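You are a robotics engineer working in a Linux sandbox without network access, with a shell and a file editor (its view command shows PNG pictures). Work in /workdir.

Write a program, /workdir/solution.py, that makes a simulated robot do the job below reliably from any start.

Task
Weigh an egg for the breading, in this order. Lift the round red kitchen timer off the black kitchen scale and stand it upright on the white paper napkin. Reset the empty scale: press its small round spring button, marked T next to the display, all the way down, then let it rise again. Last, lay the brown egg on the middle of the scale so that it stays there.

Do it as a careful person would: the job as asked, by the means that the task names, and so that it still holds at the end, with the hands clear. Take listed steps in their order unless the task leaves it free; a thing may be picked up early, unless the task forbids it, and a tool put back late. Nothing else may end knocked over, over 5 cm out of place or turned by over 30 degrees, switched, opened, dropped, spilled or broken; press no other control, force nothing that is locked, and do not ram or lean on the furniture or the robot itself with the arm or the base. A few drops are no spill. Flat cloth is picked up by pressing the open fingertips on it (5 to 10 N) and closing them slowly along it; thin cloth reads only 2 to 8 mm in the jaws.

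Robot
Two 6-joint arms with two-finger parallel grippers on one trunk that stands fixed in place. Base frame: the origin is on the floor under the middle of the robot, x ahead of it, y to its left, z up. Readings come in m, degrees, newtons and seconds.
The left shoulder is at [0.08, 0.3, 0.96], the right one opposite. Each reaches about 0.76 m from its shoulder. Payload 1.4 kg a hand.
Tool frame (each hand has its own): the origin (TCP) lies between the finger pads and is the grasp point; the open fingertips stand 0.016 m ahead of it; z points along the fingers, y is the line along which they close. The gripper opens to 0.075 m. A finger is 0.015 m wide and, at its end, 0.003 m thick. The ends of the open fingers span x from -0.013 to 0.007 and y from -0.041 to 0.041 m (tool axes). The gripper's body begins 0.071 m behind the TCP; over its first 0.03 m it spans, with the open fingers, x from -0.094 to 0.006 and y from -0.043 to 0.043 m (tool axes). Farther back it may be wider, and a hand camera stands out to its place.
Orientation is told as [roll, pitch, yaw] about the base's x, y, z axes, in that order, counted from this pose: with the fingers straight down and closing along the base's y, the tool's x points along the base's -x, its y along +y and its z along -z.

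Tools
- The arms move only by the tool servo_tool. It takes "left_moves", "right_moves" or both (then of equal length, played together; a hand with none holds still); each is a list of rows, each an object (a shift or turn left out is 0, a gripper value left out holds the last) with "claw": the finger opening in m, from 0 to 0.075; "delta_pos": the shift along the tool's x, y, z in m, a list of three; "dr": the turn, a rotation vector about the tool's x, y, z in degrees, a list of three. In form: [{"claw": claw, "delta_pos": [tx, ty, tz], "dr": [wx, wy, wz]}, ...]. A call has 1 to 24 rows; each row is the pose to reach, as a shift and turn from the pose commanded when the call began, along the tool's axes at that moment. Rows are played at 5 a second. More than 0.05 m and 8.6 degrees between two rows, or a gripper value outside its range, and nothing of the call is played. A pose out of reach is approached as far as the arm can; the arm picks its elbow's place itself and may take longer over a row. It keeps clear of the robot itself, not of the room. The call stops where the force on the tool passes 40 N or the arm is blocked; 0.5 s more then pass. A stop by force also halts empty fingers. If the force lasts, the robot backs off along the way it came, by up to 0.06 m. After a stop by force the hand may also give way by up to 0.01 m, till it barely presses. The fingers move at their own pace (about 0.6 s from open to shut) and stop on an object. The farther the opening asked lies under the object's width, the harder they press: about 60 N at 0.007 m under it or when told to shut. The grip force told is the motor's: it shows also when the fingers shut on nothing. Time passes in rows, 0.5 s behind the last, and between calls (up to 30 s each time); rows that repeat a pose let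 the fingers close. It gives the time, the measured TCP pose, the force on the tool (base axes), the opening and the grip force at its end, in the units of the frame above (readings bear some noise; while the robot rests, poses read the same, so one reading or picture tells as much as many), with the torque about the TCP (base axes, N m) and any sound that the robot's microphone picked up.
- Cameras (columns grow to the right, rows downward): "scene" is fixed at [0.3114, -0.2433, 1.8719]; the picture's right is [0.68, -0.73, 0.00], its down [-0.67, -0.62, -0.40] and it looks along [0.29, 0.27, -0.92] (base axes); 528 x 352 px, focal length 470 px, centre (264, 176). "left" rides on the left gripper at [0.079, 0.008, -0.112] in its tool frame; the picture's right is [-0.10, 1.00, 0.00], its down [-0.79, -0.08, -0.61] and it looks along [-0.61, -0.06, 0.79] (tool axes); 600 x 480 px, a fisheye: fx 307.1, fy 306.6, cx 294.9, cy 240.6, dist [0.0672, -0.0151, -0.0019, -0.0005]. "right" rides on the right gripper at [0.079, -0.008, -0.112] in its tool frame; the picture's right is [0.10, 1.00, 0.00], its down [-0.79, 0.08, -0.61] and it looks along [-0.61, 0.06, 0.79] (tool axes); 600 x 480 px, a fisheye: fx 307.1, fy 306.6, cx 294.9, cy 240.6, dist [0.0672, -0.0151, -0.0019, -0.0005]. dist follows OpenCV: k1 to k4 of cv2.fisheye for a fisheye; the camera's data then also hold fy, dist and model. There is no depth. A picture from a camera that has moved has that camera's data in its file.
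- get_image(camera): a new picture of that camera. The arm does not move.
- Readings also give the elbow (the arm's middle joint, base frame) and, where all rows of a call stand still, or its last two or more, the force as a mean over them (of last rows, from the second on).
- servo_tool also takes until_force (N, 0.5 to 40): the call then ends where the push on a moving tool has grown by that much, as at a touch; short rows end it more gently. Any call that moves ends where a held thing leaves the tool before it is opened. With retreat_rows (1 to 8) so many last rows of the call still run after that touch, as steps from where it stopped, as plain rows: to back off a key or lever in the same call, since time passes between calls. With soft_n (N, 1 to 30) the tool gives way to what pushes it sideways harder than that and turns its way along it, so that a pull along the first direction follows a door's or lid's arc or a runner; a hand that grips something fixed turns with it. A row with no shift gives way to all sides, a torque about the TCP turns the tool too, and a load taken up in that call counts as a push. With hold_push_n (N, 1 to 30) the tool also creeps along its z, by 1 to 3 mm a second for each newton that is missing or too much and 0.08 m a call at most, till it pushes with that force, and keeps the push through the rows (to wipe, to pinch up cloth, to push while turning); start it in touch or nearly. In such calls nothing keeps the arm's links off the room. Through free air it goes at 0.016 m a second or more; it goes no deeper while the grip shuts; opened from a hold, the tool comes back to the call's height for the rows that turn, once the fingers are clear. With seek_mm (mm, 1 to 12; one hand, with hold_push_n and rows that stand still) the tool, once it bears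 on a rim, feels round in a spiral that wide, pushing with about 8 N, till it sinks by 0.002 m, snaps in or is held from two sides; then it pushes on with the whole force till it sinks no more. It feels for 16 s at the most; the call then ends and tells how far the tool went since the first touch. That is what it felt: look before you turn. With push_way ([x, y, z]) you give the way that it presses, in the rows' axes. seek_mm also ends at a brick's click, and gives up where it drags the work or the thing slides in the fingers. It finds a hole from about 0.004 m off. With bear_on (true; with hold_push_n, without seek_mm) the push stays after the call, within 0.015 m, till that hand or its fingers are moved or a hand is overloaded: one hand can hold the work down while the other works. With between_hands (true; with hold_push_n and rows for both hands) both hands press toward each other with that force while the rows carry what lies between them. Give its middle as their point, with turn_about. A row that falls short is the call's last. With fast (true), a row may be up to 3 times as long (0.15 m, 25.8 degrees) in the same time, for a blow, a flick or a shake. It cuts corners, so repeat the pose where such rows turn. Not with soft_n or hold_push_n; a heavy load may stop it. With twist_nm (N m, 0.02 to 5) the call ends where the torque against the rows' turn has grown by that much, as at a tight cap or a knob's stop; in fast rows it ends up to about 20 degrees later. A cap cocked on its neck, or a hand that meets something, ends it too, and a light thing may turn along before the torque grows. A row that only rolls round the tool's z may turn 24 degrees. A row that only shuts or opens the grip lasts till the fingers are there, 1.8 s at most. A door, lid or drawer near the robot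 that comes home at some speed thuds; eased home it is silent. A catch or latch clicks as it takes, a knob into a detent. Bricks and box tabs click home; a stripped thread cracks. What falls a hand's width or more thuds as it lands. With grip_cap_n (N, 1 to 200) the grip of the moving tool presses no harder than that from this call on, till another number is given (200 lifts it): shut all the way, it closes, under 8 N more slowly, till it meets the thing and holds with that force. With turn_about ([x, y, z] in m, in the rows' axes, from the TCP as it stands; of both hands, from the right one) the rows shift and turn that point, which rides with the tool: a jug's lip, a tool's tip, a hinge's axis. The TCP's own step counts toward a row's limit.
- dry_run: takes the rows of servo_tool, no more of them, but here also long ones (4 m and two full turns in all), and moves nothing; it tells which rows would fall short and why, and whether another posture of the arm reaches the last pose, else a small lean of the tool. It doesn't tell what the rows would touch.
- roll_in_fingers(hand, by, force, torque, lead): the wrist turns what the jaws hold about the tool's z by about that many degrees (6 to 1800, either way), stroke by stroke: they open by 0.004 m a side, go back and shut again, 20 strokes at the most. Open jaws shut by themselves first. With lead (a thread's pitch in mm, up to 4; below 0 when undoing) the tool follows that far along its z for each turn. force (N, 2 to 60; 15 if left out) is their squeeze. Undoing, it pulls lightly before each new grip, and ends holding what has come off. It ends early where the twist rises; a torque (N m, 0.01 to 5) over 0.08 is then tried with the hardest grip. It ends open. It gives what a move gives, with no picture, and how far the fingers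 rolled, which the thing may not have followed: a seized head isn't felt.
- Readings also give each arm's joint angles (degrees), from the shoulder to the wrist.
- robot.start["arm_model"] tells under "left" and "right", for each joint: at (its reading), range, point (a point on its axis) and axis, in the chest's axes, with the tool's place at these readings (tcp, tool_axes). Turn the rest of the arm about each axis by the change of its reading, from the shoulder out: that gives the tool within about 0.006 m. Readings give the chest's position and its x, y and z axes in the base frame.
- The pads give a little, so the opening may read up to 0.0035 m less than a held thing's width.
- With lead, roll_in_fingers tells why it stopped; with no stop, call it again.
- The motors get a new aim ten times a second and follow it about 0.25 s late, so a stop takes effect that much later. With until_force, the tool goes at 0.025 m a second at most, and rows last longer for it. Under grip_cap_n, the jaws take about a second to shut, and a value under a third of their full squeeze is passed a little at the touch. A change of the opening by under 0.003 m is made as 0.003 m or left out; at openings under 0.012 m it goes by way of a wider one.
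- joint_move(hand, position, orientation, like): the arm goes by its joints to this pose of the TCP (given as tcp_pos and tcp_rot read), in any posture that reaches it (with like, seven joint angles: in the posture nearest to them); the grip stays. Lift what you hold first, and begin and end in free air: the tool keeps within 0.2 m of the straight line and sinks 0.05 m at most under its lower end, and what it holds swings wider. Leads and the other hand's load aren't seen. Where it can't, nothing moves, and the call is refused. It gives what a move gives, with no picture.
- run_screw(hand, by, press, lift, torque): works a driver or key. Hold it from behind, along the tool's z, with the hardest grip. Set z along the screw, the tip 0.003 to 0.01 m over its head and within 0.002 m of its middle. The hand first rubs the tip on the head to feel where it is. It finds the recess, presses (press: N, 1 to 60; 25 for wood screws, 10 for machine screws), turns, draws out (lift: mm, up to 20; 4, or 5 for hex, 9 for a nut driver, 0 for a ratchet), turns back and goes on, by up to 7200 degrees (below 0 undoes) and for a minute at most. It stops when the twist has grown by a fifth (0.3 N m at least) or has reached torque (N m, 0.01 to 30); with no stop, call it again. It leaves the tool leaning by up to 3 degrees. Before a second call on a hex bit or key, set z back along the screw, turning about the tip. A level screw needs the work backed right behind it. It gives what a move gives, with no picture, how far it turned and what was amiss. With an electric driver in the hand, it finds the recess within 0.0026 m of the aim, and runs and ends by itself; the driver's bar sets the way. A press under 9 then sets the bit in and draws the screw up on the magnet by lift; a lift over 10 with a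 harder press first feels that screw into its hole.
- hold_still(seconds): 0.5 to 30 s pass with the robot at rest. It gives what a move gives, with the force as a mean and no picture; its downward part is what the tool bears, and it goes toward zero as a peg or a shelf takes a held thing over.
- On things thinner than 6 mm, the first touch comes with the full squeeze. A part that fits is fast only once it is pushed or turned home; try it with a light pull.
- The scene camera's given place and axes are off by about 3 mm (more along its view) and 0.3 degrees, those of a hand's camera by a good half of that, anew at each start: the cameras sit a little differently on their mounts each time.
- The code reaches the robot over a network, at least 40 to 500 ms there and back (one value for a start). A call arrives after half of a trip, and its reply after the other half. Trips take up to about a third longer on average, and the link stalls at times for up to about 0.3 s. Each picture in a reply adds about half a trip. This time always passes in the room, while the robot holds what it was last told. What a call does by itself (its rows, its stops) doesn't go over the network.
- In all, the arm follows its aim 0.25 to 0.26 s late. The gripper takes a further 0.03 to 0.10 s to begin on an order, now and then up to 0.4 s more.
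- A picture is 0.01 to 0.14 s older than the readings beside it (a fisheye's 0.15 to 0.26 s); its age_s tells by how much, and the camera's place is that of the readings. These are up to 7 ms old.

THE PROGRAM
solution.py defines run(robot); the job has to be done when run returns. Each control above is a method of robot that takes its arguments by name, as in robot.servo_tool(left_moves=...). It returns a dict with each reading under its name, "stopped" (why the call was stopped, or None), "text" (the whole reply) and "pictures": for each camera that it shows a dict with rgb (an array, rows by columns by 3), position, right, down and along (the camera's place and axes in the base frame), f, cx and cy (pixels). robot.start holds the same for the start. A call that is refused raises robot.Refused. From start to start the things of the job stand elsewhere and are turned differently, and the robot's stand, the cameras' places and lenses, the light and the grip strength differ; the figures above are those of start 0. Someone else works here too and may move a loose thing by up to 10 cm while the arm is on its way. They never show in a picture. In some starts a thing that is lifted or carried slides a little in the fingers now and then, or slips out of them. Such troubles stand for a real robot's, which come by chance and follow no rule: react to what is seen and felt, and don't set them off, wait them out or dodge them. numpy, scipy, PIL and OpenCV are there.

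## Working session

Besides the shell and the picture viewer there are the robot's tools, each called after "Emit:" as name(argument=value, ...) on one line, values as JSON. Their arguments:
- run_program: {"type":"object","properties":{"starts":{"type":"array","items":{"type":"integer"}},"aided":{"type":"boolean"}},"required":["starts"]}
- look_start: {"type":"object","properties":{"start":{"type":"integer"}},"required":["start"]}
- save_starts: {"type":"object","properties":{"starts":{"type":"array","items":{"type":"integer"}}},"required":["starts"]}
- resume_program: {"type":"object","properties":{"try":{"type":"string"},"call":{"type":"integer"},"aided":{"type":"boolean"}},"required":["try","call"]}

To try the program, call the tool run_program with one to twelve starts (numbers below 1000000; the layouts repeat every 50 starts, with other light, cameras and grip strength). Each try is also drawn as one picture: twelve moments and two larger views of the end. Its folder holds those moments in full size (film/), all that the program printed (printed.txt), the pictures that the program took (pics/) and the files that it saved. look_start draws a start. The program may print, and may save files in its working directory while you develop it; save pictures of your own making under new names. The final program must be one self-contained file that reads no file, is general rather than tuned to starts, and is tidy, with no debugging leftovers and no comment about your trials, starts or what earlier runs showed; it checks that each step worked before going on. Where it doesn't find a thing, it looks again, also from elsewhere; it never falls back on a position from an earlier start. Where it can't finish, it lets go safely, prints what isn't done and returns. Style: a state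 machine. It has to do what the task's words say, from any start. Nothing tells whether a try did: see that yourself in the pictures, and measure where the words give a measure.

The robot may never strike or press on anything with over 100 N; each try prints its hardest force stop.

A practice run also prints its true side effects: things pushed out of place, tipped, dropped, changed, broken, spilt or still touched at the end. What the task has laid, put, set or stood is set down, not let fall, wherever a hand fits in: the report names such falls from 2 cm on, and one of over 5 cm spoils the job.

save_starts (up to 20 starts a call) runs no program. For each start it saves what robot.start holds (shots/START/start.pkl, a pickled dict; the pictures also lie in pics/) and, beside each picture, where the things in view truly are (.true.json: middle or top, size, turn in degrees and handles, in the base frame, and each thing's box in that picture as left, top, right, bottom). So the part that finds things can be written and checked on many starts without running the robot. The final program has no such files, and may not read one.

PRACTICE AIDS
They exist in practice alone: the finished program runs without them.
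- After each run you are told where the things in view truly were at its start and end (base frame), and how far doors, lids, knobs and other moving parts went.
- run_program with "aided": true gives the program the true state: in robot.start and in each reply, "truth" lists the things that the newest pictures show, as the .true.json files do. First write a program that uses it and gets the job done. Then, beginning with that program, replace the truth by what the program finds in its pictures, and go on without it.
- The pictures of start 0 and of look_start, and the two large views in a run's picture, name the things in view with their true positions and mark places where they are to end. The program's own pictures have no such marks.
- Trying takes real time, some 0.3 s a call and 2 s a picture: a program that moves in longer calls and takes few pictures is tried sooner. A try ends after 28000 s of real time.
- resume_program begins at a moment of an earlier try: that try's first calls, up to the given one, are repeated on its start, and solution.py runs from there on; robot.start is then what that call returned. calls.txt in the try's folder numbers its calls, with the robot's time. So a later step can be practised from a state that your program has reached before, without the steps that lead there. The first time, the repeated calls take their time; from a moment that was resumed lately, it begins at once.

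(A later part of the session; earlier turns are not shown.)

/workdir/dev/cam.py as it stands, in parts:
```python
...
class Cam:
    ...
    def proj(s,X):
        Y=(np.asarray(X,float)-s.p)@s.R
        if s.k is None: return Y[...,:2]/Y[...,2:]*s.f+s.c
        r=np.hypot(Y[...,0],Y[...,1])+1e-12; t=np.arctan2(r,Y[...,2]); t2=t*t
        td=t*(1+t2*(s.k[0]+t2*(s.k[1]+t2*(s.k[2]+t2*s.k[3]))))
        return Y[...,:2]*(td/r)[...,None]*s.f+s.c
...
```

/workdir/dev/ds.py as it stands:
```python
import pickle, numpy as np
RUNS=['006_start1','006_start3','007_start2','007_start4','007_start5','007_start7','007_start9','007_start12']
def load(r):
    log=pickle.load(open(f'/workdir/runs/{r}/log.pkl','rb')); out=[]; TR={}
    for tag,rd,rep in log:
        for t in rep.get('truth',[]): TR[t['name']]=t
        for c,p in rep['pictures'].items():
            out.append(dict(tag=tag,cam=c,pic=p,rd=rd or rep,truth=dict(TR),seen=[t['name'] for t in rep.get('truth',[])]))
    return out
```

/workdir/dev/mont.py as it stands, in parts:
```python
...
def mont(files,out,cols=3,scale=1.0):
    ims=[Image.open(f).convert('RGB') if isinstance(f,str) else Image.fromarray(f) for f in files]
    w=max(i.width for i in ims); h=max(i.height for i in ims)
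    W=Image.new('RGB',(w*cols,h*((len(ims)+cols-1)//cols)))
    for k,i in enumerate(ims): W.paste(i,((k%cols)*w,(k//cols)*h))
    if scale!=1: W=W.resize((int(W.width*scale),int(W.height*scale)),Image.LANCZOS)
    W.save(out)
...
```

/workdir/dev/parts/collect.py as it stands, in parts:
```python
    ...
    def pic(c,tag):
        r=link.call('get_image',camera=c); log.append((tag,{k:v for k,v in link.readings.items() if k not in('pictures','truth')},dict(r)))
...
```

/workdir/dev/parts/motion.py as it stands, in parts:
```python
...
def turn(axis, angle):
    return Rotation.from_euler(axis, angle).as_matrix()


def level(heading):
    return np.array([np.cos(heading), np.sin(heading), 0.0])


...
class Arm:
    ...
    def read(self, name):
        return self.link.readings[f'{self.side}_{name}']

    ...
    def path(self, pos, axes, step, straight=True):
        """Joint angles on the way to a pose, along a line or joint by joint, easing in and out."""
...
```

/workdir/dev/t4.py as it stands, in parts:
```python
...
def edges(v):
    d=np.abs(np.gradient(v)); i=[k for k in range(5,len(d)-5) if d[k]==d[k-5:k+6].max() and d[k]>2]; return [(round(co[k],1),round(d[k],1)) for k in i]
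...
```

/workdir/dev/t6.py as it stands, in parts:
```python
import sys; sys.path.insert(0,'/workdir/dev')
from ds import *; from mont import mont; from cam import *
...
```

View /workdir/pics/m.png

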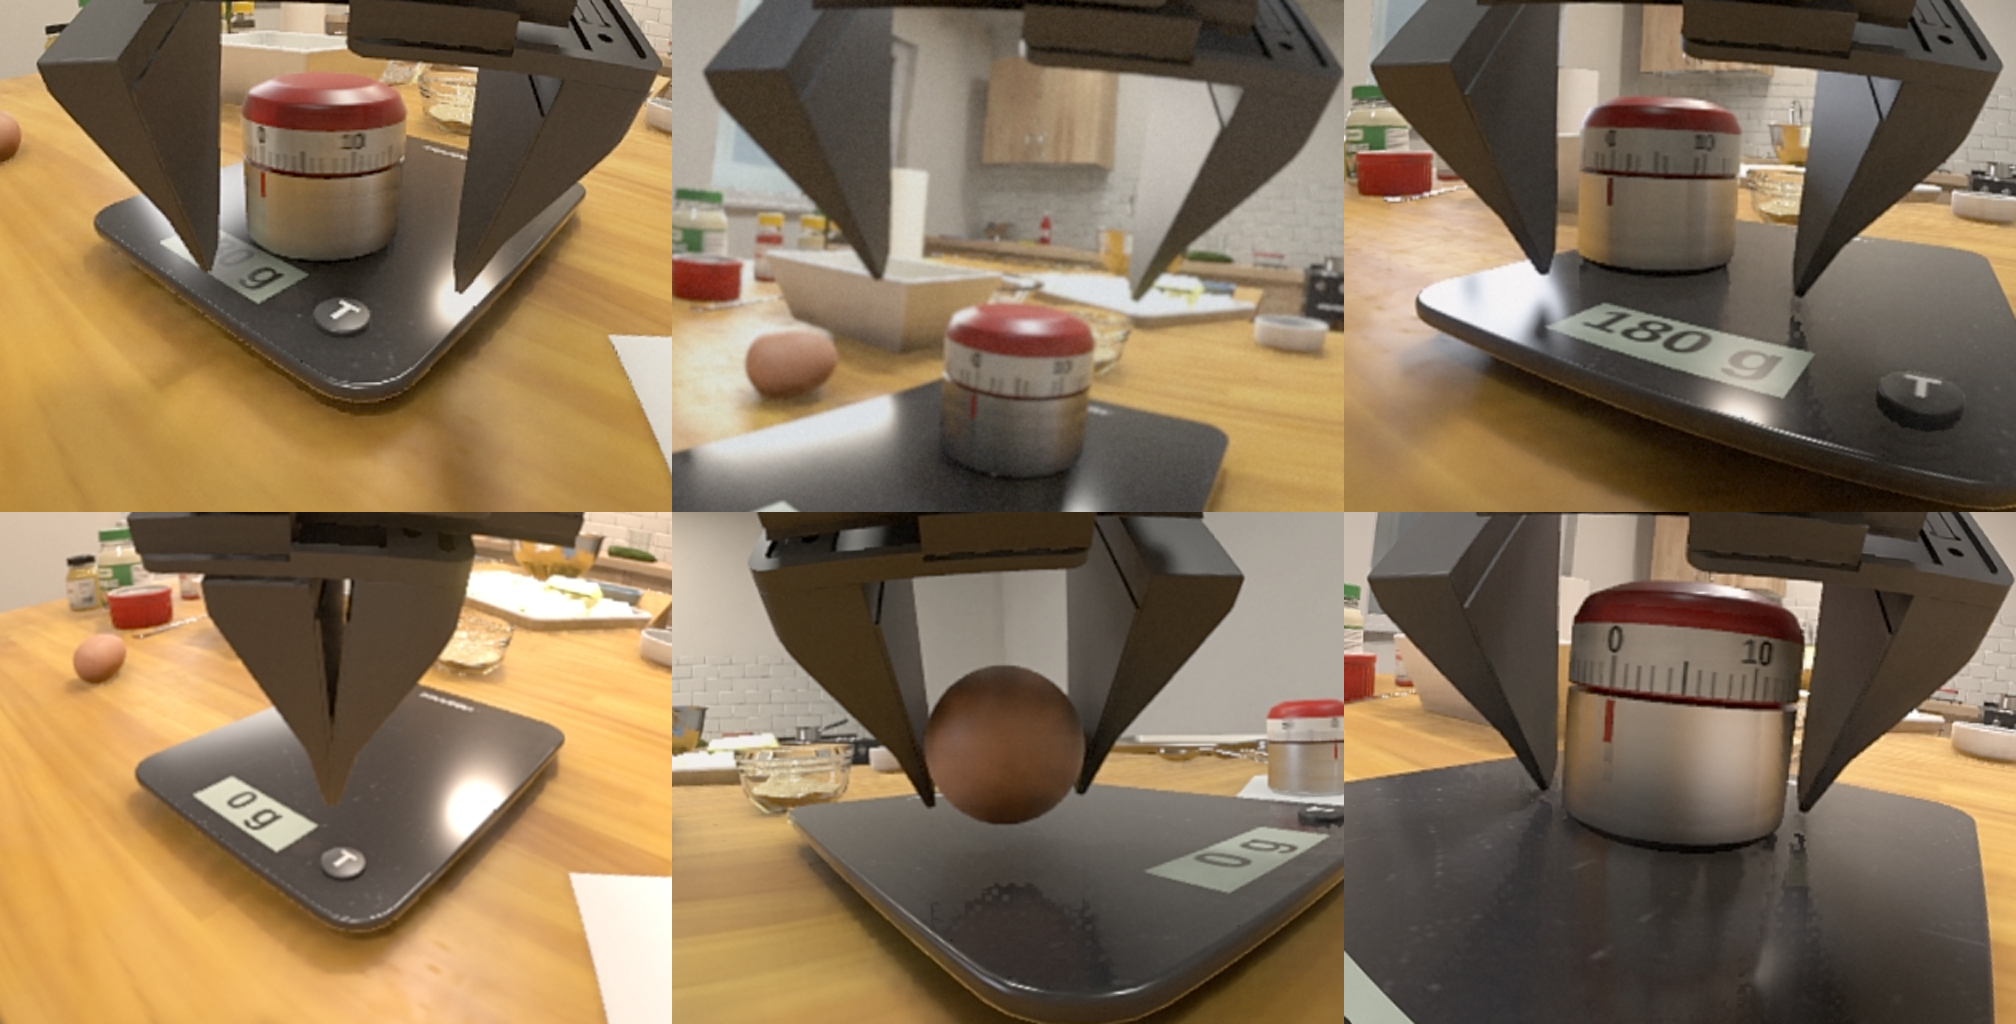

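```bash
cd /workdir; python3 - <<'EOF'
import sys; sys.path.insert(0,'/workdir/dev')
from ds import *; from mont import mont; from cam import *
from scipy.spatial.transform import Rotation
ims=[]
d=load('007_start4')
FD=np.diag([-1,1,-1.])
for tag in ('cal','button0'):
    x=[x for x in d if x['tag']==tag][-1]; im=x['pic']['rgb']; im=(255*(im/255.)**.6).astype(np.uint8); k=1.65
    im=cv2.resize(im,None,fx=k,fy=k,interpolation=cv2.INTER_CUBIC)
    for u in range(0,600,50): cv2.line(im,(int(u*k),0),(int(u*k),2000),(0,255,255),1); cv2.putText(im,str(u),(int(u*k)+2,15),0,.5,(0,0,255),1)
    for v in range(0,480,50): cv2.line(im,(0,int(v*k)),(2000,int(v*k)),(0,255,255),1); cv2.putText(im,str(v),(2,int(v*k)+15),0,.5,(0,0,255),1)
    ims.append(im); print(x['rd']['right_opening'],{k:v for k,v in x['pic'].items() if k!='rgb'})
mont(ims,'/workdir/pics/m.png',2,1)
EOF
```

```text
0.075 {'position': array([ 0.3466, -0.3681,  1.08  ]), 'right': array([-0.0903,  0.9956, -0.0232]), 'down': array([0.6091, 0.0737, 0.7898]), 'along': array([ 0.788 ,  0.0572, -0.613 ]), 'f': 307.1, 'cx': 294.9, 'cy': 240.6, 'fy': 306.6, 'dist': array([ 0.0672, -0.0151, -0.0019, -0.0005]), 'model': 'fisheye', 'age_s': 0.247}
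0.0 {'position': array([ 0.3518, -0.0901,  1.0551]), 'right': array([-0.6723,  0.7398, -0.0295]), 'down': array([0.3816, 0.3803, 0.8424]), 'along': array([ 0.6344,  0.5551, -0.5379]), 'f': 307.1, 'cx': 294.9, 'cy': 240.6, 'fy': 306.6, 'dist': array([ 0.0672, -0.0151, -0.0019, -0.0005]), 'model': 'fisheye', 'age_s': 0.226}
```

View /workdir/pics/m.png

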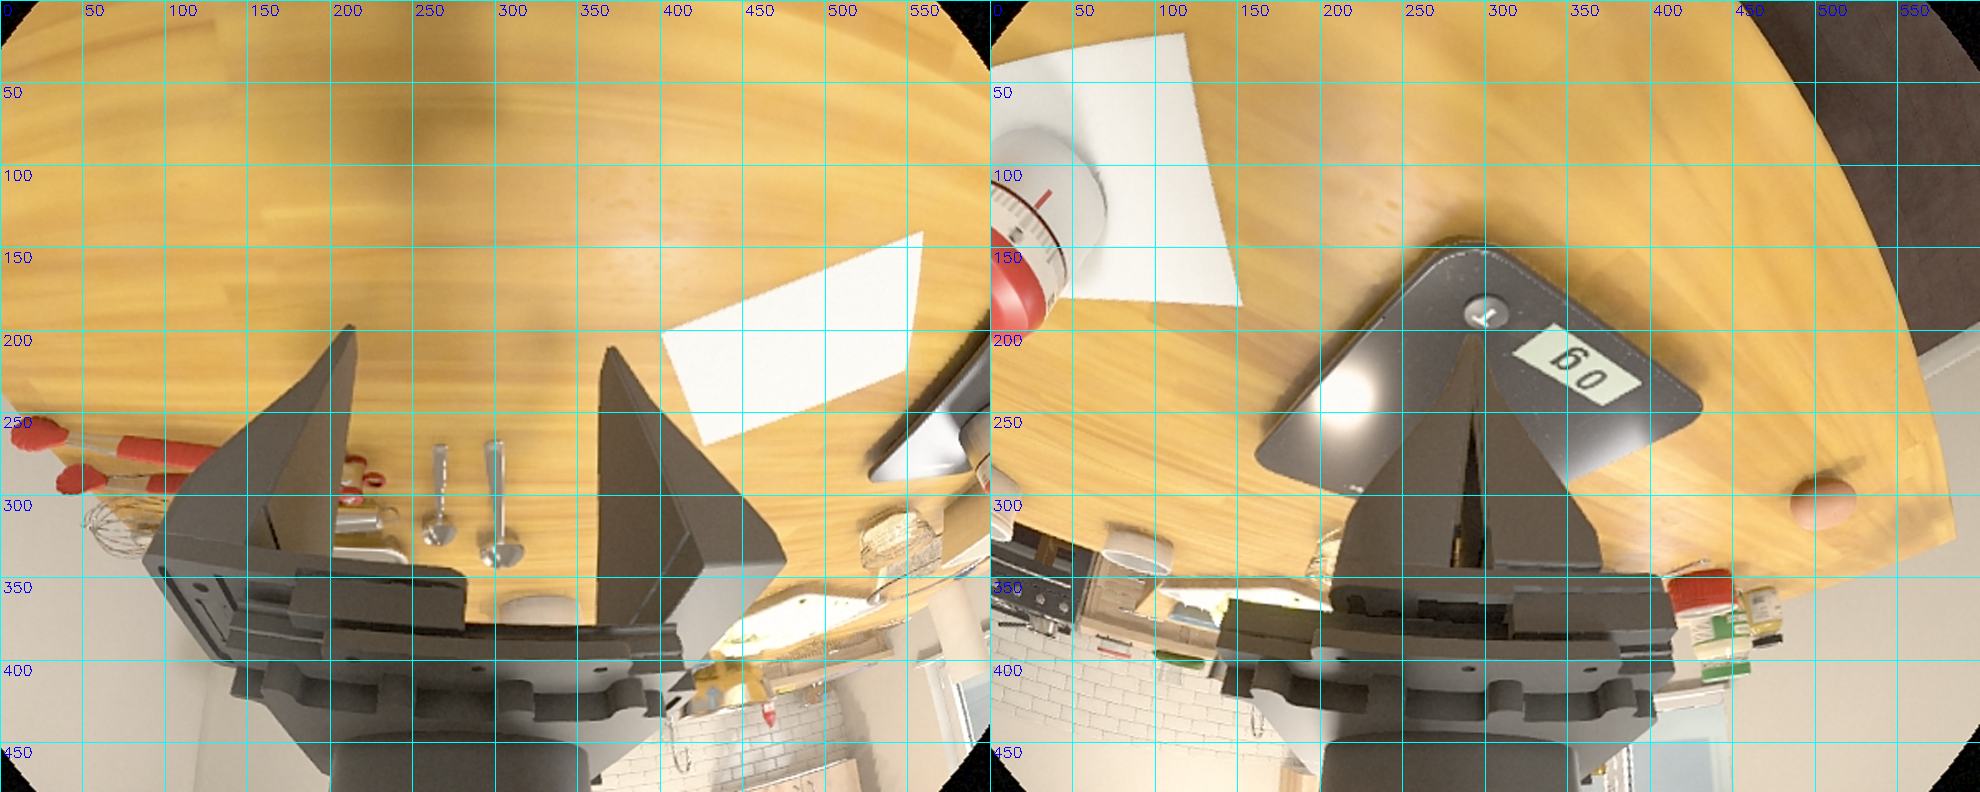

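```bash
cd /workdir; cat > dev/t7.py <<'EOF'
import sys; sys.path.insert(0,'/workdir/dev')
from ds import *; from cam import *
import json
def wood(rgb):
    f=rgb.reshape(-1,3)[::7].astype(float); R,G,B=f.T; hue=(G-B)/np.maximum(R-B,1)
    m=(R-B>.4*R)&(R>60)&(hue>.4)&(hue<.8); return np.median(f[m&(R<245)],0),np.mean(R[m]>=245)
def at(c,X): 
    u=c.proj(X); return cv2.getRectSubPix(c.rgb,(3,3),tuple(map(float,u))).reshape(-1,3).mean(0)
np.set_printoptions(precision=0,suppress=True,linewidth=200)
for i in range(20):
    s=pickle.load(open(f'/workdir/shots/{i}/start.pkl','rb')); c=Cam(s['pictures']['scene'])
    T={t['name']:t for t in json.load(open(f'/workdir/shots/{i}/pics/000_scene.true.json'))['things']}
    w,cl=wood(c.rgb); S=np.array(T['kitchen scale']['centre'])
    g=np.stack(np.meshgrid(np.linspace(-.1,-.07,12),np.linspace(-.03,.03,16),[.009]),-1).reshape(-1,3)+S
    px=c.rgb[tuple(c.proj(g).round().astype(int).T[::-1])].astype(float); disp=np.median(px[px[:,1]>np.percentile(px[:,1],70)],0)
    print(i,'wood',w,'%.2f'%cl,'egg',at(c,T['egg']['centre']) if 'egg' in T else None,'nap',at(c,T['paper napkin']['centre']),'plate',at(c,S+[-.04,.05,.009]),'disp',disp,'cap',at(c,S+[.02,0,.07]),
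      '| L',*wood(s['pictures']['left']['rgb'])[:1],'R',*wood(s['pictures']['right']['rgb'])[:1])
EOF
python3 dev/t7.py
```

```text
0 wood [182. 127.  50.] 0.00 egg [199. 138.  99.] nap [230. 226. 213.] plate [43. 40. 36.] disp [176. 183. 161.] cap [206. 112. 103.] | L [106.  71.  28.] R [124.  85.  41.]
1 wood [172. 122.  52.] 0.00 egg [164. 111.  83.] nap [216. 220. 217.] plate [135. 135. 132.] disp [177. 186. 173.] cap [197. 107. 104.] | L [132.  93.  46.] R [121.  72.  29.]
2 wood [165. 123.  55.] 0.00 egg [171. 122.  92.] nap [196. 205. 205.] plate [35. 35. 35.] disp [166. 180. 168.] cap [179.  93.  90.] | L [103.  72.  35.] R [113.  78.  38.]
3 wood [172. 115.  46.] 0.00 egg [174. 114.  80.] nap [218. 208. 195.] plate [87. 82. 76.] disp [171. 171. 151.] cap [196. 101.  92.] | L [199. 130.  55.] R [190. 131.  57.]
4 wood [218. 140.  57.] 0.05 egg [168.  94.  59.] nap [255. 235. 216.] plate [48. 39. 34.] disp [174. 168. 141.] cap [220.  71.  60.] | L [212. 152.  67.] R [176. 120.  49.]
5 wood [218. 146.  59.] 0.43 egg [250. 167. 125.] nap [255. 255. 254.] plate [59. 53. 51.] disp [233. 237. 213.] cap [254.  76.  68.] | L [204. 142.  60.] R [201. 152.  70.]
6 wood [191. 135.  57.] 0.00 egg [183. 125.  92.] nap [239. 236. 231.] plate [49. 46. 44.] disp [187. 194. 176.] cap [201.  74.  68.] | L [96. 62. 26.] R [116.  80.  37.]
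7 wood [214. 151.  67.] 0.01 egg [219. 151. 115.] nap [255. 253. 248.] plate [47. 43. 41.] disp [203. 210. 190.] cap [219.  65.  58.] | L [101.  65.  27.] R [107.  72.  32.]
8 wood [172. 123.  55.] 0.00 egg [176. 122.  92.] nap [218. 218. 218.] plate [35. 33. 33.] disp [176. 184. 171.] cap [173.  57.  53.] | L [113.  79.  33.] R [123.  85.  35.]
9 wood [207. 141.  53.] 0.02 egg [205. 135.  91.] nap [255. 251. 233.] plate [47. 42. 36.] disp [203. 206. 177.] cap [217.  60.  49.] | L [213. 143.  58.] R [184. 119.  50.]
10 wood [221. 151.  64.] 0.43 egg [245. 172. 129.] nap [255. 254. 254.] plate [54. 49. 47.] disp [231. 237. 216.] cap [249.  99.  90.] | L [94. 61. 25.] R [109.  71.  28.]
11 wood [207. 136.  55.] 0.02 egg [226. 149. 109.] nap [255. 252. 242.] plate [57. 50. 47.] disp [204. 201. 180.] cap [243. 130. 120.] | L [188. 128.  51.] R [188. 127.  51.]
12 wood [197. 133.  56.] 0.00 egg [209. 139. 106.] nap [242. 230. 226.] plate [41. 37. 36.] disp [184. 185. 170.] cap [200.  55.  50.] | L [119.  80.  31.] R [131.  85.  36.]
13 wood [215. 146.  59.] 0.09 egg [211. 140. 100.] nap [254. 254. 247.] plate [51. 48. 44.] disp [216. 218. 199.] cap [224.  65.  57.] | L [211. 146.  64.] R [181. 126.  55.]
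14 wood [184. 128.  55.] 0.00 egg [175. 116.  82.] nap [231. 226. 222.] plate [39. 35. 33.] disp [169. 176. 158.] cap [189.  67.  61.] | L [113.  77.  30.] R [113.  72.  28.]
15 wood [165. 115.  50.] 0.00 egg [153. 102.  77.] nap [206. 204. 204.] plate [34. 31. 30.] disp [158. 166. 153.] cap [167.  49.  45.] | L [205. 139.  63.] R [159. 111.  50.]
16 wood [191. 136.  55.] 0.00 egg [191. 132.  94.] nap [235. 235. 226.] plate [61. 59. 55.] disp [189. 196. 175.] cap [213. 112. 101.] | L [215. 149.  59.] R [183. 126.  51.]
17 wood [202. 143.  58.] 0.04 egg [207. 144. 102.] nap [254. 254. 253.] plate [49. 45. 43.] disp [216. 224. 208.] cap [212.  64.  56.] | L [196. 136.  57.] R [174. 114.  47.]
18 wood [189. 132.  55.] 0.00 egg [194. 132.  93.] nap [237. 233. 220.] plate [39. 36. 33.] disp [174. 181. 160.] cap [189.  55.  47.] | L [199. 133.  53.] R [162. 112.  46.]
19 wood [191. 136.  59.] 0.00 egg [200. 140. 107.] nap [236. 235. 234.] plate [42. 40. 38.] disp [194. 202. 188.] cap [192.  55.  50.] | L [209. 147.  68.] R [182. 132.  60.]
```

```bash
cd /workdir; cat > dev/parts/vision.py <<'EOF'
# ---------------------------------------------------------------------------------------------------- pictures

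def unit(vectors):
    return vectors / (norm(vectors, axis=-1, keepdims=True) + 1e-12)


def ramp(value, low, high):
    return np.clip((value - low) / (high - low), 0, 1)


def colour_layers(rgb):
    """Per pixel, how much it looks like each of LAYERS. The table's wood sets the white balance."""
    image = cv2.GaussianBlur(rgb.astype(np.float32), (0, 0), 0.7)
    red, green, blue = cv2.split(image)
    hue = (green - blue) / np.maximum(red - blue, 1)
    wood = (red - blue > 0.4 * red) & (red > 60) & (red < 245) & (hue > 0.4) & (hue < 0.8)
    reference = np.median(image[wood], axis=0) if wood.sum() > 500 else 190 * WOOD
    red, green, blue = cv2.split((image * WOOD / reference).astype(np.float32))
    light = (red + green + blue) / 3
    hue = (green - blue + 0.015) / (np.maximum(red - blue, 0) + 0.03)
    warmth = (red - blue) / (red + 0.1)
    layers = {'grey': 1 - ramp(warmth, 0.12, 0.58),
              'paper': (1 - ramp(warmth, 0.15, 0.45)) * ramp(light, 0.4, 0.7),
              'display': ramp((green - 0.75 * red - 0.25 * blue) / (light + 0.3), 0.0, 0.04) * ramp(warmth, 0.35, 0.25),
              'red': ramp((red - green) / (red + 0.1), 0.2, 0.45) * ramp(hue, 0.25, 0.15),
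              'shell': ramp(hue, 0.52, 0.34) * ramp(hue, 0.12, 0.22) * ramp(warmth, 0.2, 0.35),
              'light': 0.5 * np.log(light + 0.08)}
    return cv2.merge([layers[name].astype(np.float32) for name in LAYERS])


class Picture:
    """One picture, with the camera's geometry and a mask of what the gripper does not hide."""

    def __init__(self, shot):
        self.origin = np.array(shot['position'], float)
        self.axes = Rotation.from_matrix(np.array([shot['right'], shot['down'], shot['along']]).T).as_matrix()
        self.focal = np.array([shot['f'], shot.get('fy', shot['f'])])
        self.centre = np.array([shot['cx'], shot['cy']])
        self.fisheye = shot.get('dist')
        self.layers = colour_layers(shot['rgb'])
        self.clear = (shot['rgb'].max(axis=2) >= 0).astype(np.float32)
        if self.fisheye is not None:
            rows, columns = np.indices(self.clear.shape)
            self.clear[np.hypot(columns - self.centre[0], rows - self.centre[1]) > 1.05 * self.focal[0]] = 0
        self.blurred = {}

    def project(self, points):
        local = (points - self.origin) @ self.axes
        if self.fisheye is None:
            return local[..., :2] / local[..., 2:] * self.focal + self.centre
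        radius = norm(local[..., :2], axis=-1, keepdims=True) + 1e-12
        angle = np.arctan2(radius, local[..., 2:])
        angle = angle * np.polyval(np.r_[self.fisheye[::-1], 1], np.minimum(angle, 1.3) ** 2)
        return local[..., :2] / radius * angle * self.focal + self.centre

    def sample(self, pixels, blur):
        """The layers at pixels (rows of them), and whether these are in clear view."""
        if blur not in self.blurred:
            share = cv2.GaussianBlur(self.clear, (0, 0), blur)[..., None] + 1e-6
            smooth = cv2.GaussianBlur(self.layers * self.clear[..., None], (0, 0), blur) / share
            self.blurred[blur] = np.dstack([smooth, self.clear])
        values = cv2.remap(self.blurred[blur], pixels.astype(np.float32), None, cv2.INTER_LINEAR)
        return values[..., :-1], values[..., -1]

    def outline(self, cloud, spacing=6):
        """Evenly spaced points on the silhouette of a convex cloud, and its outward normals in the picture."""
        rays = unit(cloud - self.origin)
        axis = unit(rays.mean(axis=0))
        if (rays @ axis).min() < 0.1:
            axis = -UP
        flat = rays / np.maximum(rays @ axis, 0.01)[:, None] @ np.linalg.svd(axis[None])[2][1:].T
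        corners = cloud[cv2.convexHull((1e3 * flat).astype(np.float32), returnPoints=False)[:, 0]]
        shares = np.linspace(0, 1, 12, endpoint=False)[:, None]
        loop = (corners[:, None] + shares * (np.roll(corners, -1, axis=0) - corners)[:, None]).reshape(-1, 3)
        loop = np.vstack([loop, loop[0]])
        length = np.r_[0, np.cumsum(norm(np.diff(self.project(loop), axis=0), axis=1))]
        marks = np.linspace(0, length[-1], max(24, int(length[-1] / spacing)), endpoint=False)
        points, ahead, behind = (np.column_stack([np.interp(marks + shift, length, column, period=length[-1])
                                                  for column in loop.T]) for shift in (0, 1, -1))
        normals = unit(self.project(ahead) - self.project(behind))[:, ::-1] * [1, -1]
        outward = np.sum(normals * (self.project(points) - self.project(points).mean(axis=0)))
        return points, normals * np.sign(outward)

    def hide(self, cloud, margin):
        """Masks out a convex thing that stands in front."""
        points, normals = self.outline(cloud)
        cv2.fillPoly(self.clear, [np.round(self.project(points) + margin * normals).astype(np.int32)], 0)
        self.blurred = {}


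def part(cloud, either_way=0.0, **layers):
    """A convex piece of a model: the layers that are higher inside its outline, and how far any step in light counts."""
    return np.array(cloud, float), np.array([layers.get(name, 0.0) for name in LAYERS] + [either_way], np.float32)


def search(picture, model, around, radius, step, headings=(0.0,), keep=3):
    """The likeliest places of a model on a level grid, as (position, axes), by its colours against its surroundings."""
    span = np.arange(-radius, radius + step / 2, step)
    grid = np.array([(x, y, 0) for x in span for y in span if np.hypot(x, y) <= radius]) + around
    pixels = picture.project(grid)[None]
    grid = grid[picture.sample(pixels, 1)[1][0] > 0.5]
    scores = np.zeros((len(headings), len(grid)))
    for score, heading in zip(scores, headings if len(grid) else ()):
        for cloud, weights in model:
            cloud = cloud @ turn('z', heading).T
            rim = picture.outline(cloud + around, spacing=1e3)[0] - around
            spokes = rim - rim.mean(axis=0)
            for ring, sign in (np.vstack([rim[::2] - 0.25 * spokes[::2], rim[1::4] - 0.7 * spokes[1::4]]), 1), \
                              (rim + 0.008 * unit(spokes), -1):
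                values, clear = picture.sample(picture.project(grid[:, None] + ring), 1)
                evidence = values[..., :-1] @ weights[:-2] - 0.5 * weights[:-2].sum()
                score += sign * np.mean(evidence * clear, axis=1)
    found = []
    for _ in range(keep if len(grid) else 0):
        heading, cell = np.unravel_index(scores.argmax(), scores.shape)
        found.append((grid[cell], turn('z', headings[heading]), scores.max()))
        scores[:, norm(grid - grid[cell], axis=1) < 0.04] = -np.inf
    return found


def fit(picture, model, pos, axes, spread, pivot=None):
    """Shifts and turns a model (about pivot, by about spread) till its outlines lie on the picture's colour edges.

    Returns its position, its axes and, per part, the share of the outline in view that an edge bears out."""
    pivot = pos if pivot is None else pivot
    spread = np.array(spread, float)
    free = np.flatnonzero(spread)
    random = np.random.default_rng(0)
    mean, cov = np.zeros(len(free)), np.eye(len(free))

    def placed(guess):
        change = np.zeros(6)
        change[free] = guess * spread[free]
        spin = Rotation.from_rotvec(change[3:]).as_matrix()
        return pivot + change[:3] + spin @ (pos - pivot), spin @ axes

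    def contrast(pixels, blur):
        (inner, inner_clear), (outer, outer_clear) = (picture.sample(pixels + side * (blur + 0.5) * normals, blur)
                                                      for side in (-1, 1))
        step = inner - outer
        step[..., -1] = np.clip(step[..., -1], -0.3, 0.3)
        value = np.einsum('knl,nl->kn', step, weights[:, :-1]) + np.abs(step[..., -1]) * weights[:, -1]
        return value, inner_clear * outer_clear

    for sweep in range(36):
        origin, frame = placed(mean)
        if sweep % 6 == 0:
            outlines = [picture.outline(cloud @ frame.T + origin) for cloud, _ in model]
            owner = np.concatenate([np.full(len(points), index) for index, (points, _) in enumerate(outlines)])
            sites, normals = (np.vstack(items) for items in zip(*outlines))
            near = norm(picture.project(sites) - picture.centre, axis=1) < 1.2 * picture.centre[0]
            if not near.any():
                return pos, axes, np.zeros(len(model)), np.zeros(len(model))
            sites, normals, owner = (sites[near] - origin) @ frame, normals[near].astype(np.float32), owner[near]
            weights = np.array([weights for _, weights in model])[owner]
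        pixels = picture.project(sites @ frame.T + origin)
        nudged = [placed(mean + 0.01 * nudge) for nudge in np.eye(len(free))]
        slope = np.array([picture.project(sites @ frame.T + origin) - pixels for origin, frame in nudged]) / 0.01
        steps = random.multivariate_normal(np.zeros(len(free)), cov, 300)
        moves = (steps @ slope.reshape(len(free), -1)).reshape(300, -1, 2)
        scatter = np.median(np.sum(moves * normals, axis=2).std(axis=0))
        value, clear = contrast(pixels + moves, 2 ** int(np.clip(np.log2(0.8 * scatter + 1e-9), 0, 3)))
        score = np.sum(value * clear, axis=1) - 0.25 * np.sum((mean + steps) ** 2, axis=1)
        best = steps[np.argsort(-score)[:30]]
        mean, cov = mean + best.mean(axis=0), 0.3 * cov + 0.7 * best.T @ best / len(best)
        if scatter < 0.15:
            break
    origin, frame = placed(mean)
    value, clear = contrast(picture.project(sites @ frame.T + origin)[None], 1)
    seen = np.bincount(owner, clear[0], len(model))
    return origin, frame, np.bincount(owner, clear[0] * (value[0] > 0.15), len(model)) / np.maximum(seen, 8), seen
EOF
cat > dev/parts/head1.py <<'EOF'
import cv2
import numpy as np
from numpy.linalg import norm
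from scipy.spatial.transform import Rotation
UP = np.array([0.0, 0.0, 1.0])
FINGERS_DOWN = np.diag([-1.0, 1.0, -1.0])
WOOD = np.array([1.0, 0.695, 0.29])
LAYERS = ('grey', 'paper', 'display', 'red', 'shell', 'light')
EOF
cat > dev/lib.py <<'EOF'
import sys,pickle,json,time; sys.path.insert(0,'/workdir/dev')
from ds import *; from mont import mont
for f in ('head1','motion','vision','models'):
    try: exec(compile(open(f'/workdir/dev/parts/{f}.py').read(),f+'.py','exec'))
    except FileNotFoundError: pass
np.set_printoptions(precision=1,suppress=True,linewidth=200)
def shot(i):
    s=pickle.load(open(f'/workdir/shots/{i}/start.pkl','rb')); T={}
    for c in ('scene','left','right'):
        for t in json.load(open(f'/workdir/shots/{i}/pics/000_{c}.true.json'))['things']: T[t['name']]=t
    return s,T
def show(im,pic,model,pos,axes,col=(0,255,255),k=1):
    for cloud,_ in model:
        pts,n=pic.outline(cloud@axes.T+pos)
        for u in pic.project(pts): cv2.circle(im,tuple(np.round(((u+.5)*k-.5)*16).astype(int).tolist()),14,col,-1,cv2.LINE_AA,4)
EOF
python3 - <<'EOF'
exec(open('/workdir/dev/lib.py').read())
ims=[]
pics=[shot(i)[0]['pictures']['scene'] for i in (3,4,10)]
for r,tag in (('007_start4','timer2'),('007_start9','button0'),('007_start2','egg2'),('007_start7','timer1')):
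    pics.append([x for x in load(r) if x['tag']==tag][-1]['pic'])
for p in pics:
    L=colour_layers(p['rgb']); ims.append(p['rgb'])
    for k in range(5): ims.append(np.repeat((L[...,k:k+1]*255).astype(np.uint8),3,2))
mont(ims,'/workdir/pics/m.png',6,.55)
EOF
```

```text
(no output)
```

View /workdir/pics/m.png

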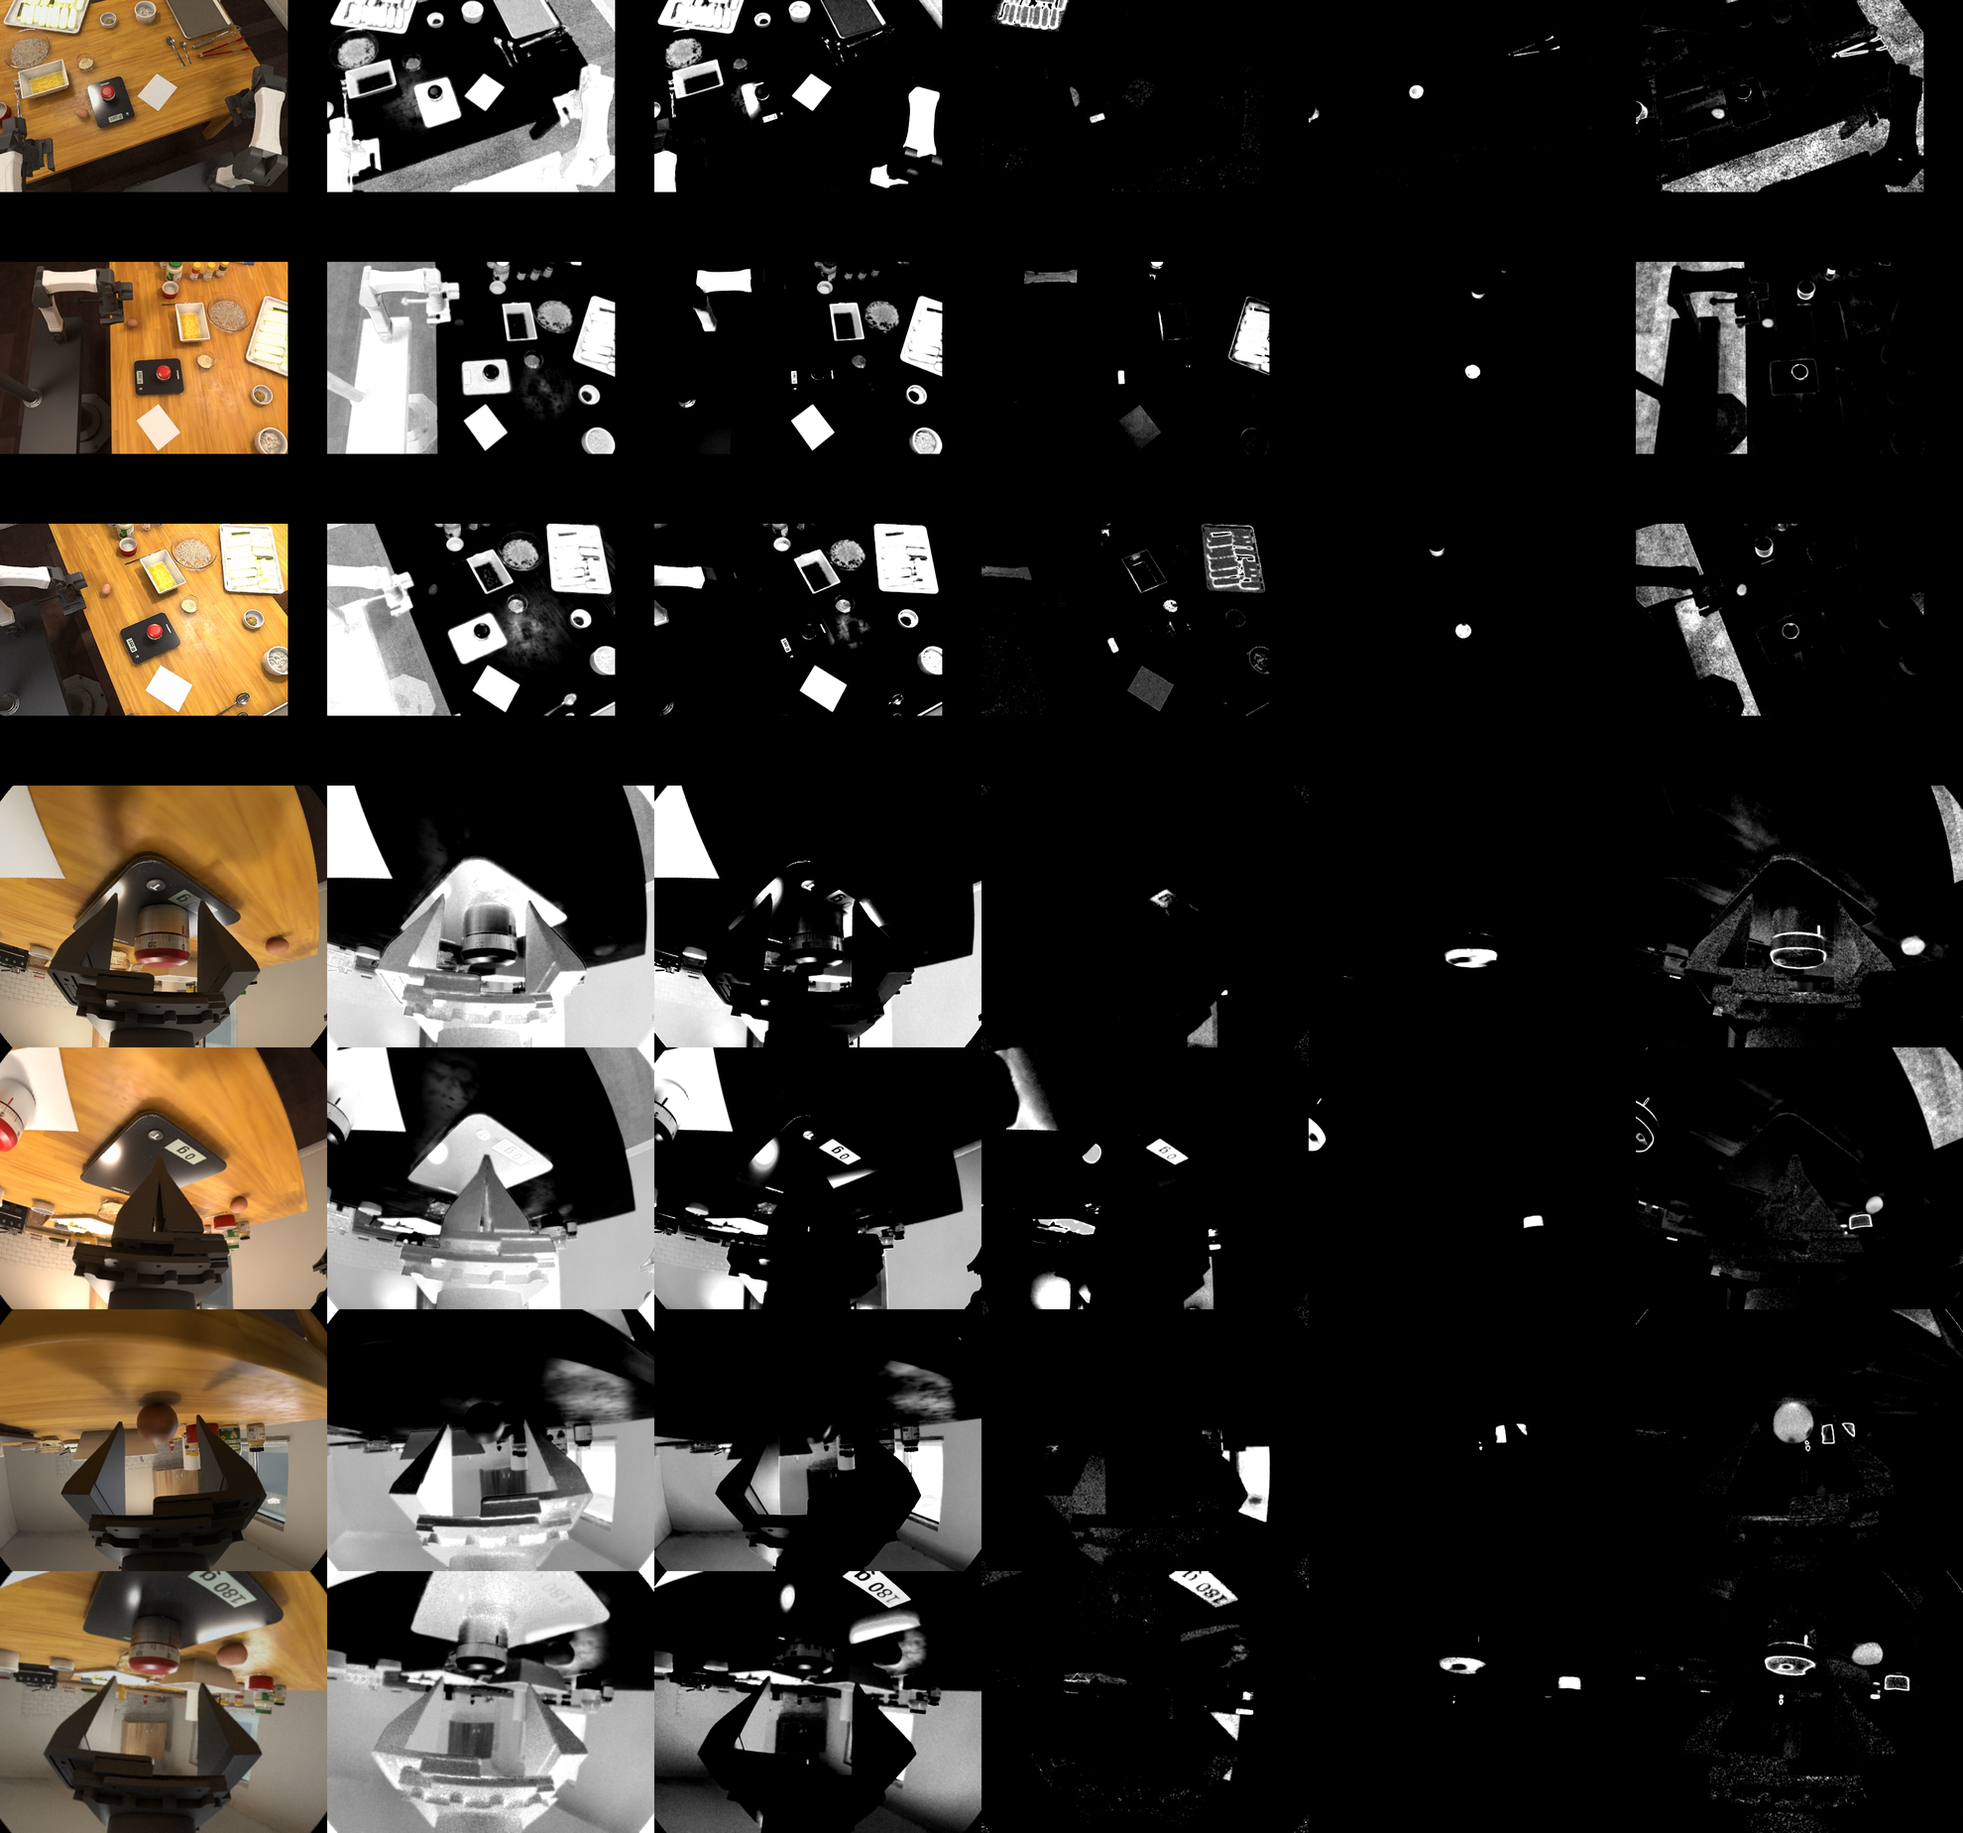

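```bash
cd /workdir; python3 - <<'EOF'
exec(open('/workdir/dev/lib.py').read())
from scipy.optimize import least_squares
d=load('007_start4'); P={}
for tag in ('cal','button0'):
    x=[x for x in d if x['tag']==tag][-1]; r=x['rd']
    R=Rotation.from_euler('xyz',r['right_tcp_rot'],degrees=True).as_matrix()@FINGERS_DOWN
    P[tag]=(Picture(x['pic']),np.array(r['right_tcp_pos']),R,r['right_opening'])
obs={'tip':[('cal',-1,213,196),('cal',1,371,210),('button0',1,292,201)],
'mid':[('cal',-1,183,231),('cal',1,397,247),('button0',-1,274,238),('button0',1,306,241)],
'k1':[('cal',-1,101,311),('cal',1,463,314),('button0',-1,219,303),('button0',1,363,315)],
'k2':[('cal',-1,87,342),('cal',1,477,340),('button0',-1,214,335),('button0',1,371,345)],
'in':[('cal',-1,201,338),('cal',1,362,348)],
'in2':[('cal',-1,215,222),('cal',1,364,235)]}
for n,o in obs.items():
    def res(q):
        out=[]
        for tag,s,u,v in o:
            pic,p,R,w=P[tag]; out+=list(pic.project(p+R@[q[0],s*(w/2+q[1]),q[2]])-[u,v])
        if n.startswith('in'): out.append(q[1]*1e4)
        return out
    r=least_squares(res,[0,0,0],x_scale=1e-3); print(n,r.x*1e3,r.fun)
EOF
```

```text
tip [ 8.2 -1.1  7.6] [ 3.7 -0.   2.4 -1.   1.3  1.6]
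mid [  3.1   7.1 -13.5] [ 4.5 -0.1  1.6 -0.   3.   0.8  6.   0.5]
k1 [  4.5  23.1 -53.4] [  9.7 -14.9   4.5   4.3   0.5   7.2   4.5   4.4]
k2 [  5.5  22.6 -65.7] [  8.6 -17.9   3.7   5.5  -0.4   7.2   2.4   5.8]
in [-42.6   0.  -34.4] [ 3.6  0.6  2.6 -0.2  0.3]
in2 [-9.3  0.  11.1] [ 2.6  0.9  1.9 -0.5  0.2]
```

```bash
cd /workdir; cat > dev/parts/models.py <<'EOF'
# ---------------------------------------------------------------------------------------------------- things

def lathe(profile, count=40):
    """Points on a body of revolution about z, from (radius, height) pairs."""
    return [radius * level(angle) + height * UP for radius, height in profile
            for angle in np.linspace(0, 2 * np.pi, count, endpoint=False)]


def slab(half_x, half_y, cloud):
    """A cloud repeated at the four corners of a rectangle."""
    return [np.add(point, (x, y, 0)) for x in (-half_x, half_x) for y in (-half_y, half_y) for point in cloud]


def fingers(shape, opening):
    return [np.add(shape, (0, opening / 2, 0)) * (1, side, 1) for side in (-1, 1)]


TABLE = 0.9
PLATE = 0.018
BUTTON = np.array([-0.086, -0.055, 0.021])
ARC = np.linspace(-np.pi / 2, np.pi / 2, 13)
SCALE = [part(slab(0.092, 0.067, lathe([(0.015 + 0.003 * np.cos(a), 0.015 + 0.003 * np.sin(a)) for a in ARC[::2]], 24)), grey=1),
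         part(slab(0.0125, 0.0305, [(-0.086, 0, PLATE)]), display=0.8, light=1),
         part(BUTTON + lathe([(0.0085, 0), (0.0085, -0.003)]), either_way=1)]
NAPKIN = [part(slab(0.075, 0.06, [(0, 0, 0.001)]), paper=0.5, grey=0.5)]
TIMER = [part(lathe([(0.031, 0.051), (0.030, 0.056), (0.024, 0.062)]), red=1),
         part(lathe([(0.029, 0.0), (0.031, 0.003), (0.031, 0.051), (0.030, 0.056), (0.024, 0.062)]), either_way=1)]
EGG = [part(np.array(lathe([(0.0213 * np.cos(a), 0.028 * np.sin(a)) for a in ARC], 24))[:, ::-1], either_way=0.7, shell=1)]
FINGERTIP = [(0.005, 0, 0.016), (0.005, 0.003, 0.016), (-0.008, 0, 0.016), (-0.016, 0, 0), (-0.026, 0, -0.012), (0.007, 0, -0.012), (0.007, 0.008, -0.012)]
EOF
python3 - <<'EOF'
exec(open('/workdir/dev/lib.py').read())
ims=[];O=[]
for r in RUNS:
    d=load(r)
    for tag,side in (('cal','right'),('egg0','left')):
        x=[x for x in d if x['tag']==tag][-1]; rd=x['rd']
        R=Rotation.from_euler('xyz',rd[side+'_tcp_rot'],degrees=True).as_matrix()@FINGERS_DOWN; p=np.array(rd[side+'_tcp_pos'])
        pic=Picture(x['pic']); M=[part(f,light=-2) for f in fingers(FINGERTIP,rd[side+'_opening'])]
        t=time.time(); q,Q,sup,seen=fit(pic,M,p,R,[.003]*3+[0]*3); o=(q-p)@R*1e3; O.append(o); print(r,side,o,sup*100,'%.2fs'%(time.time()-t))
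        k=3; im=cv2.resize(x['pic']['rgb'],None,fx=k,fy=k,interpolation=cv2.INTER_CUBIC); show(im,pic,M,q,Q,k=k); ims.append(im[180*k:280*k,170*k:420*k])
print(np.mean(O,0),np.std(O,0))
mont(ims[:9],'/workdir/pics/m.png',3,.85)
EOF
```

```text
006_start1 right [-2.5 -0.2  0.1] [68.8 68.8] 0.06s
006_start1 left [ 2.3 -1.  -2.5] [54.5 69.7] 0.05s
006_start3 right [-3.4 -2.1 -1.9] [65.6 68.8] 0.05s
006_start3 left [-1.4 -1.1 -1. ] [12.5 62.5] 0.05s
007_start2 right [-1.2  0.1 -1.7] [68.8 68.8] 0.05s
007_start2 left [-0.1 -1.8 -2. ] [69.7 69.7] 0.05s
007_start4 right [-2.7 -1.5 -1. ] [62.5 68.8] 0.05s
007_start4 left [-0.7 -0.4 -0.7] [65.6 68.8] 0.04s
007_start5 right [ 0.8 -1.1 -3. ] [63.6 69.7] 0.04s
007_start5 left [-0.2  0.7 -1.4] [65.6 68.8] 0.04s
007_start7 right [ 1.  -2.3 -2. ] [60.6 69.7] 0.05s
007_start7 left [ 0.8 -0.9 -4.6] [51.5 39.4] 0.05s
007_start9 right [ 1.  -2.  -1.7] [48.5 69.7] 0.05s
007_start9 left [ 0.3 -1.1 -1. ] [62.5 69.7] 0.04s
007_start12 right [ 1.4 -1.  -2.2] [66.7 69.7] 0.05s
007_start12 left [ 0.5 -0.3 -2. ] [69.7 69.7] 0.05s
[-0.2 -1.  -1.8] [1.6 0.8 1. ]
```

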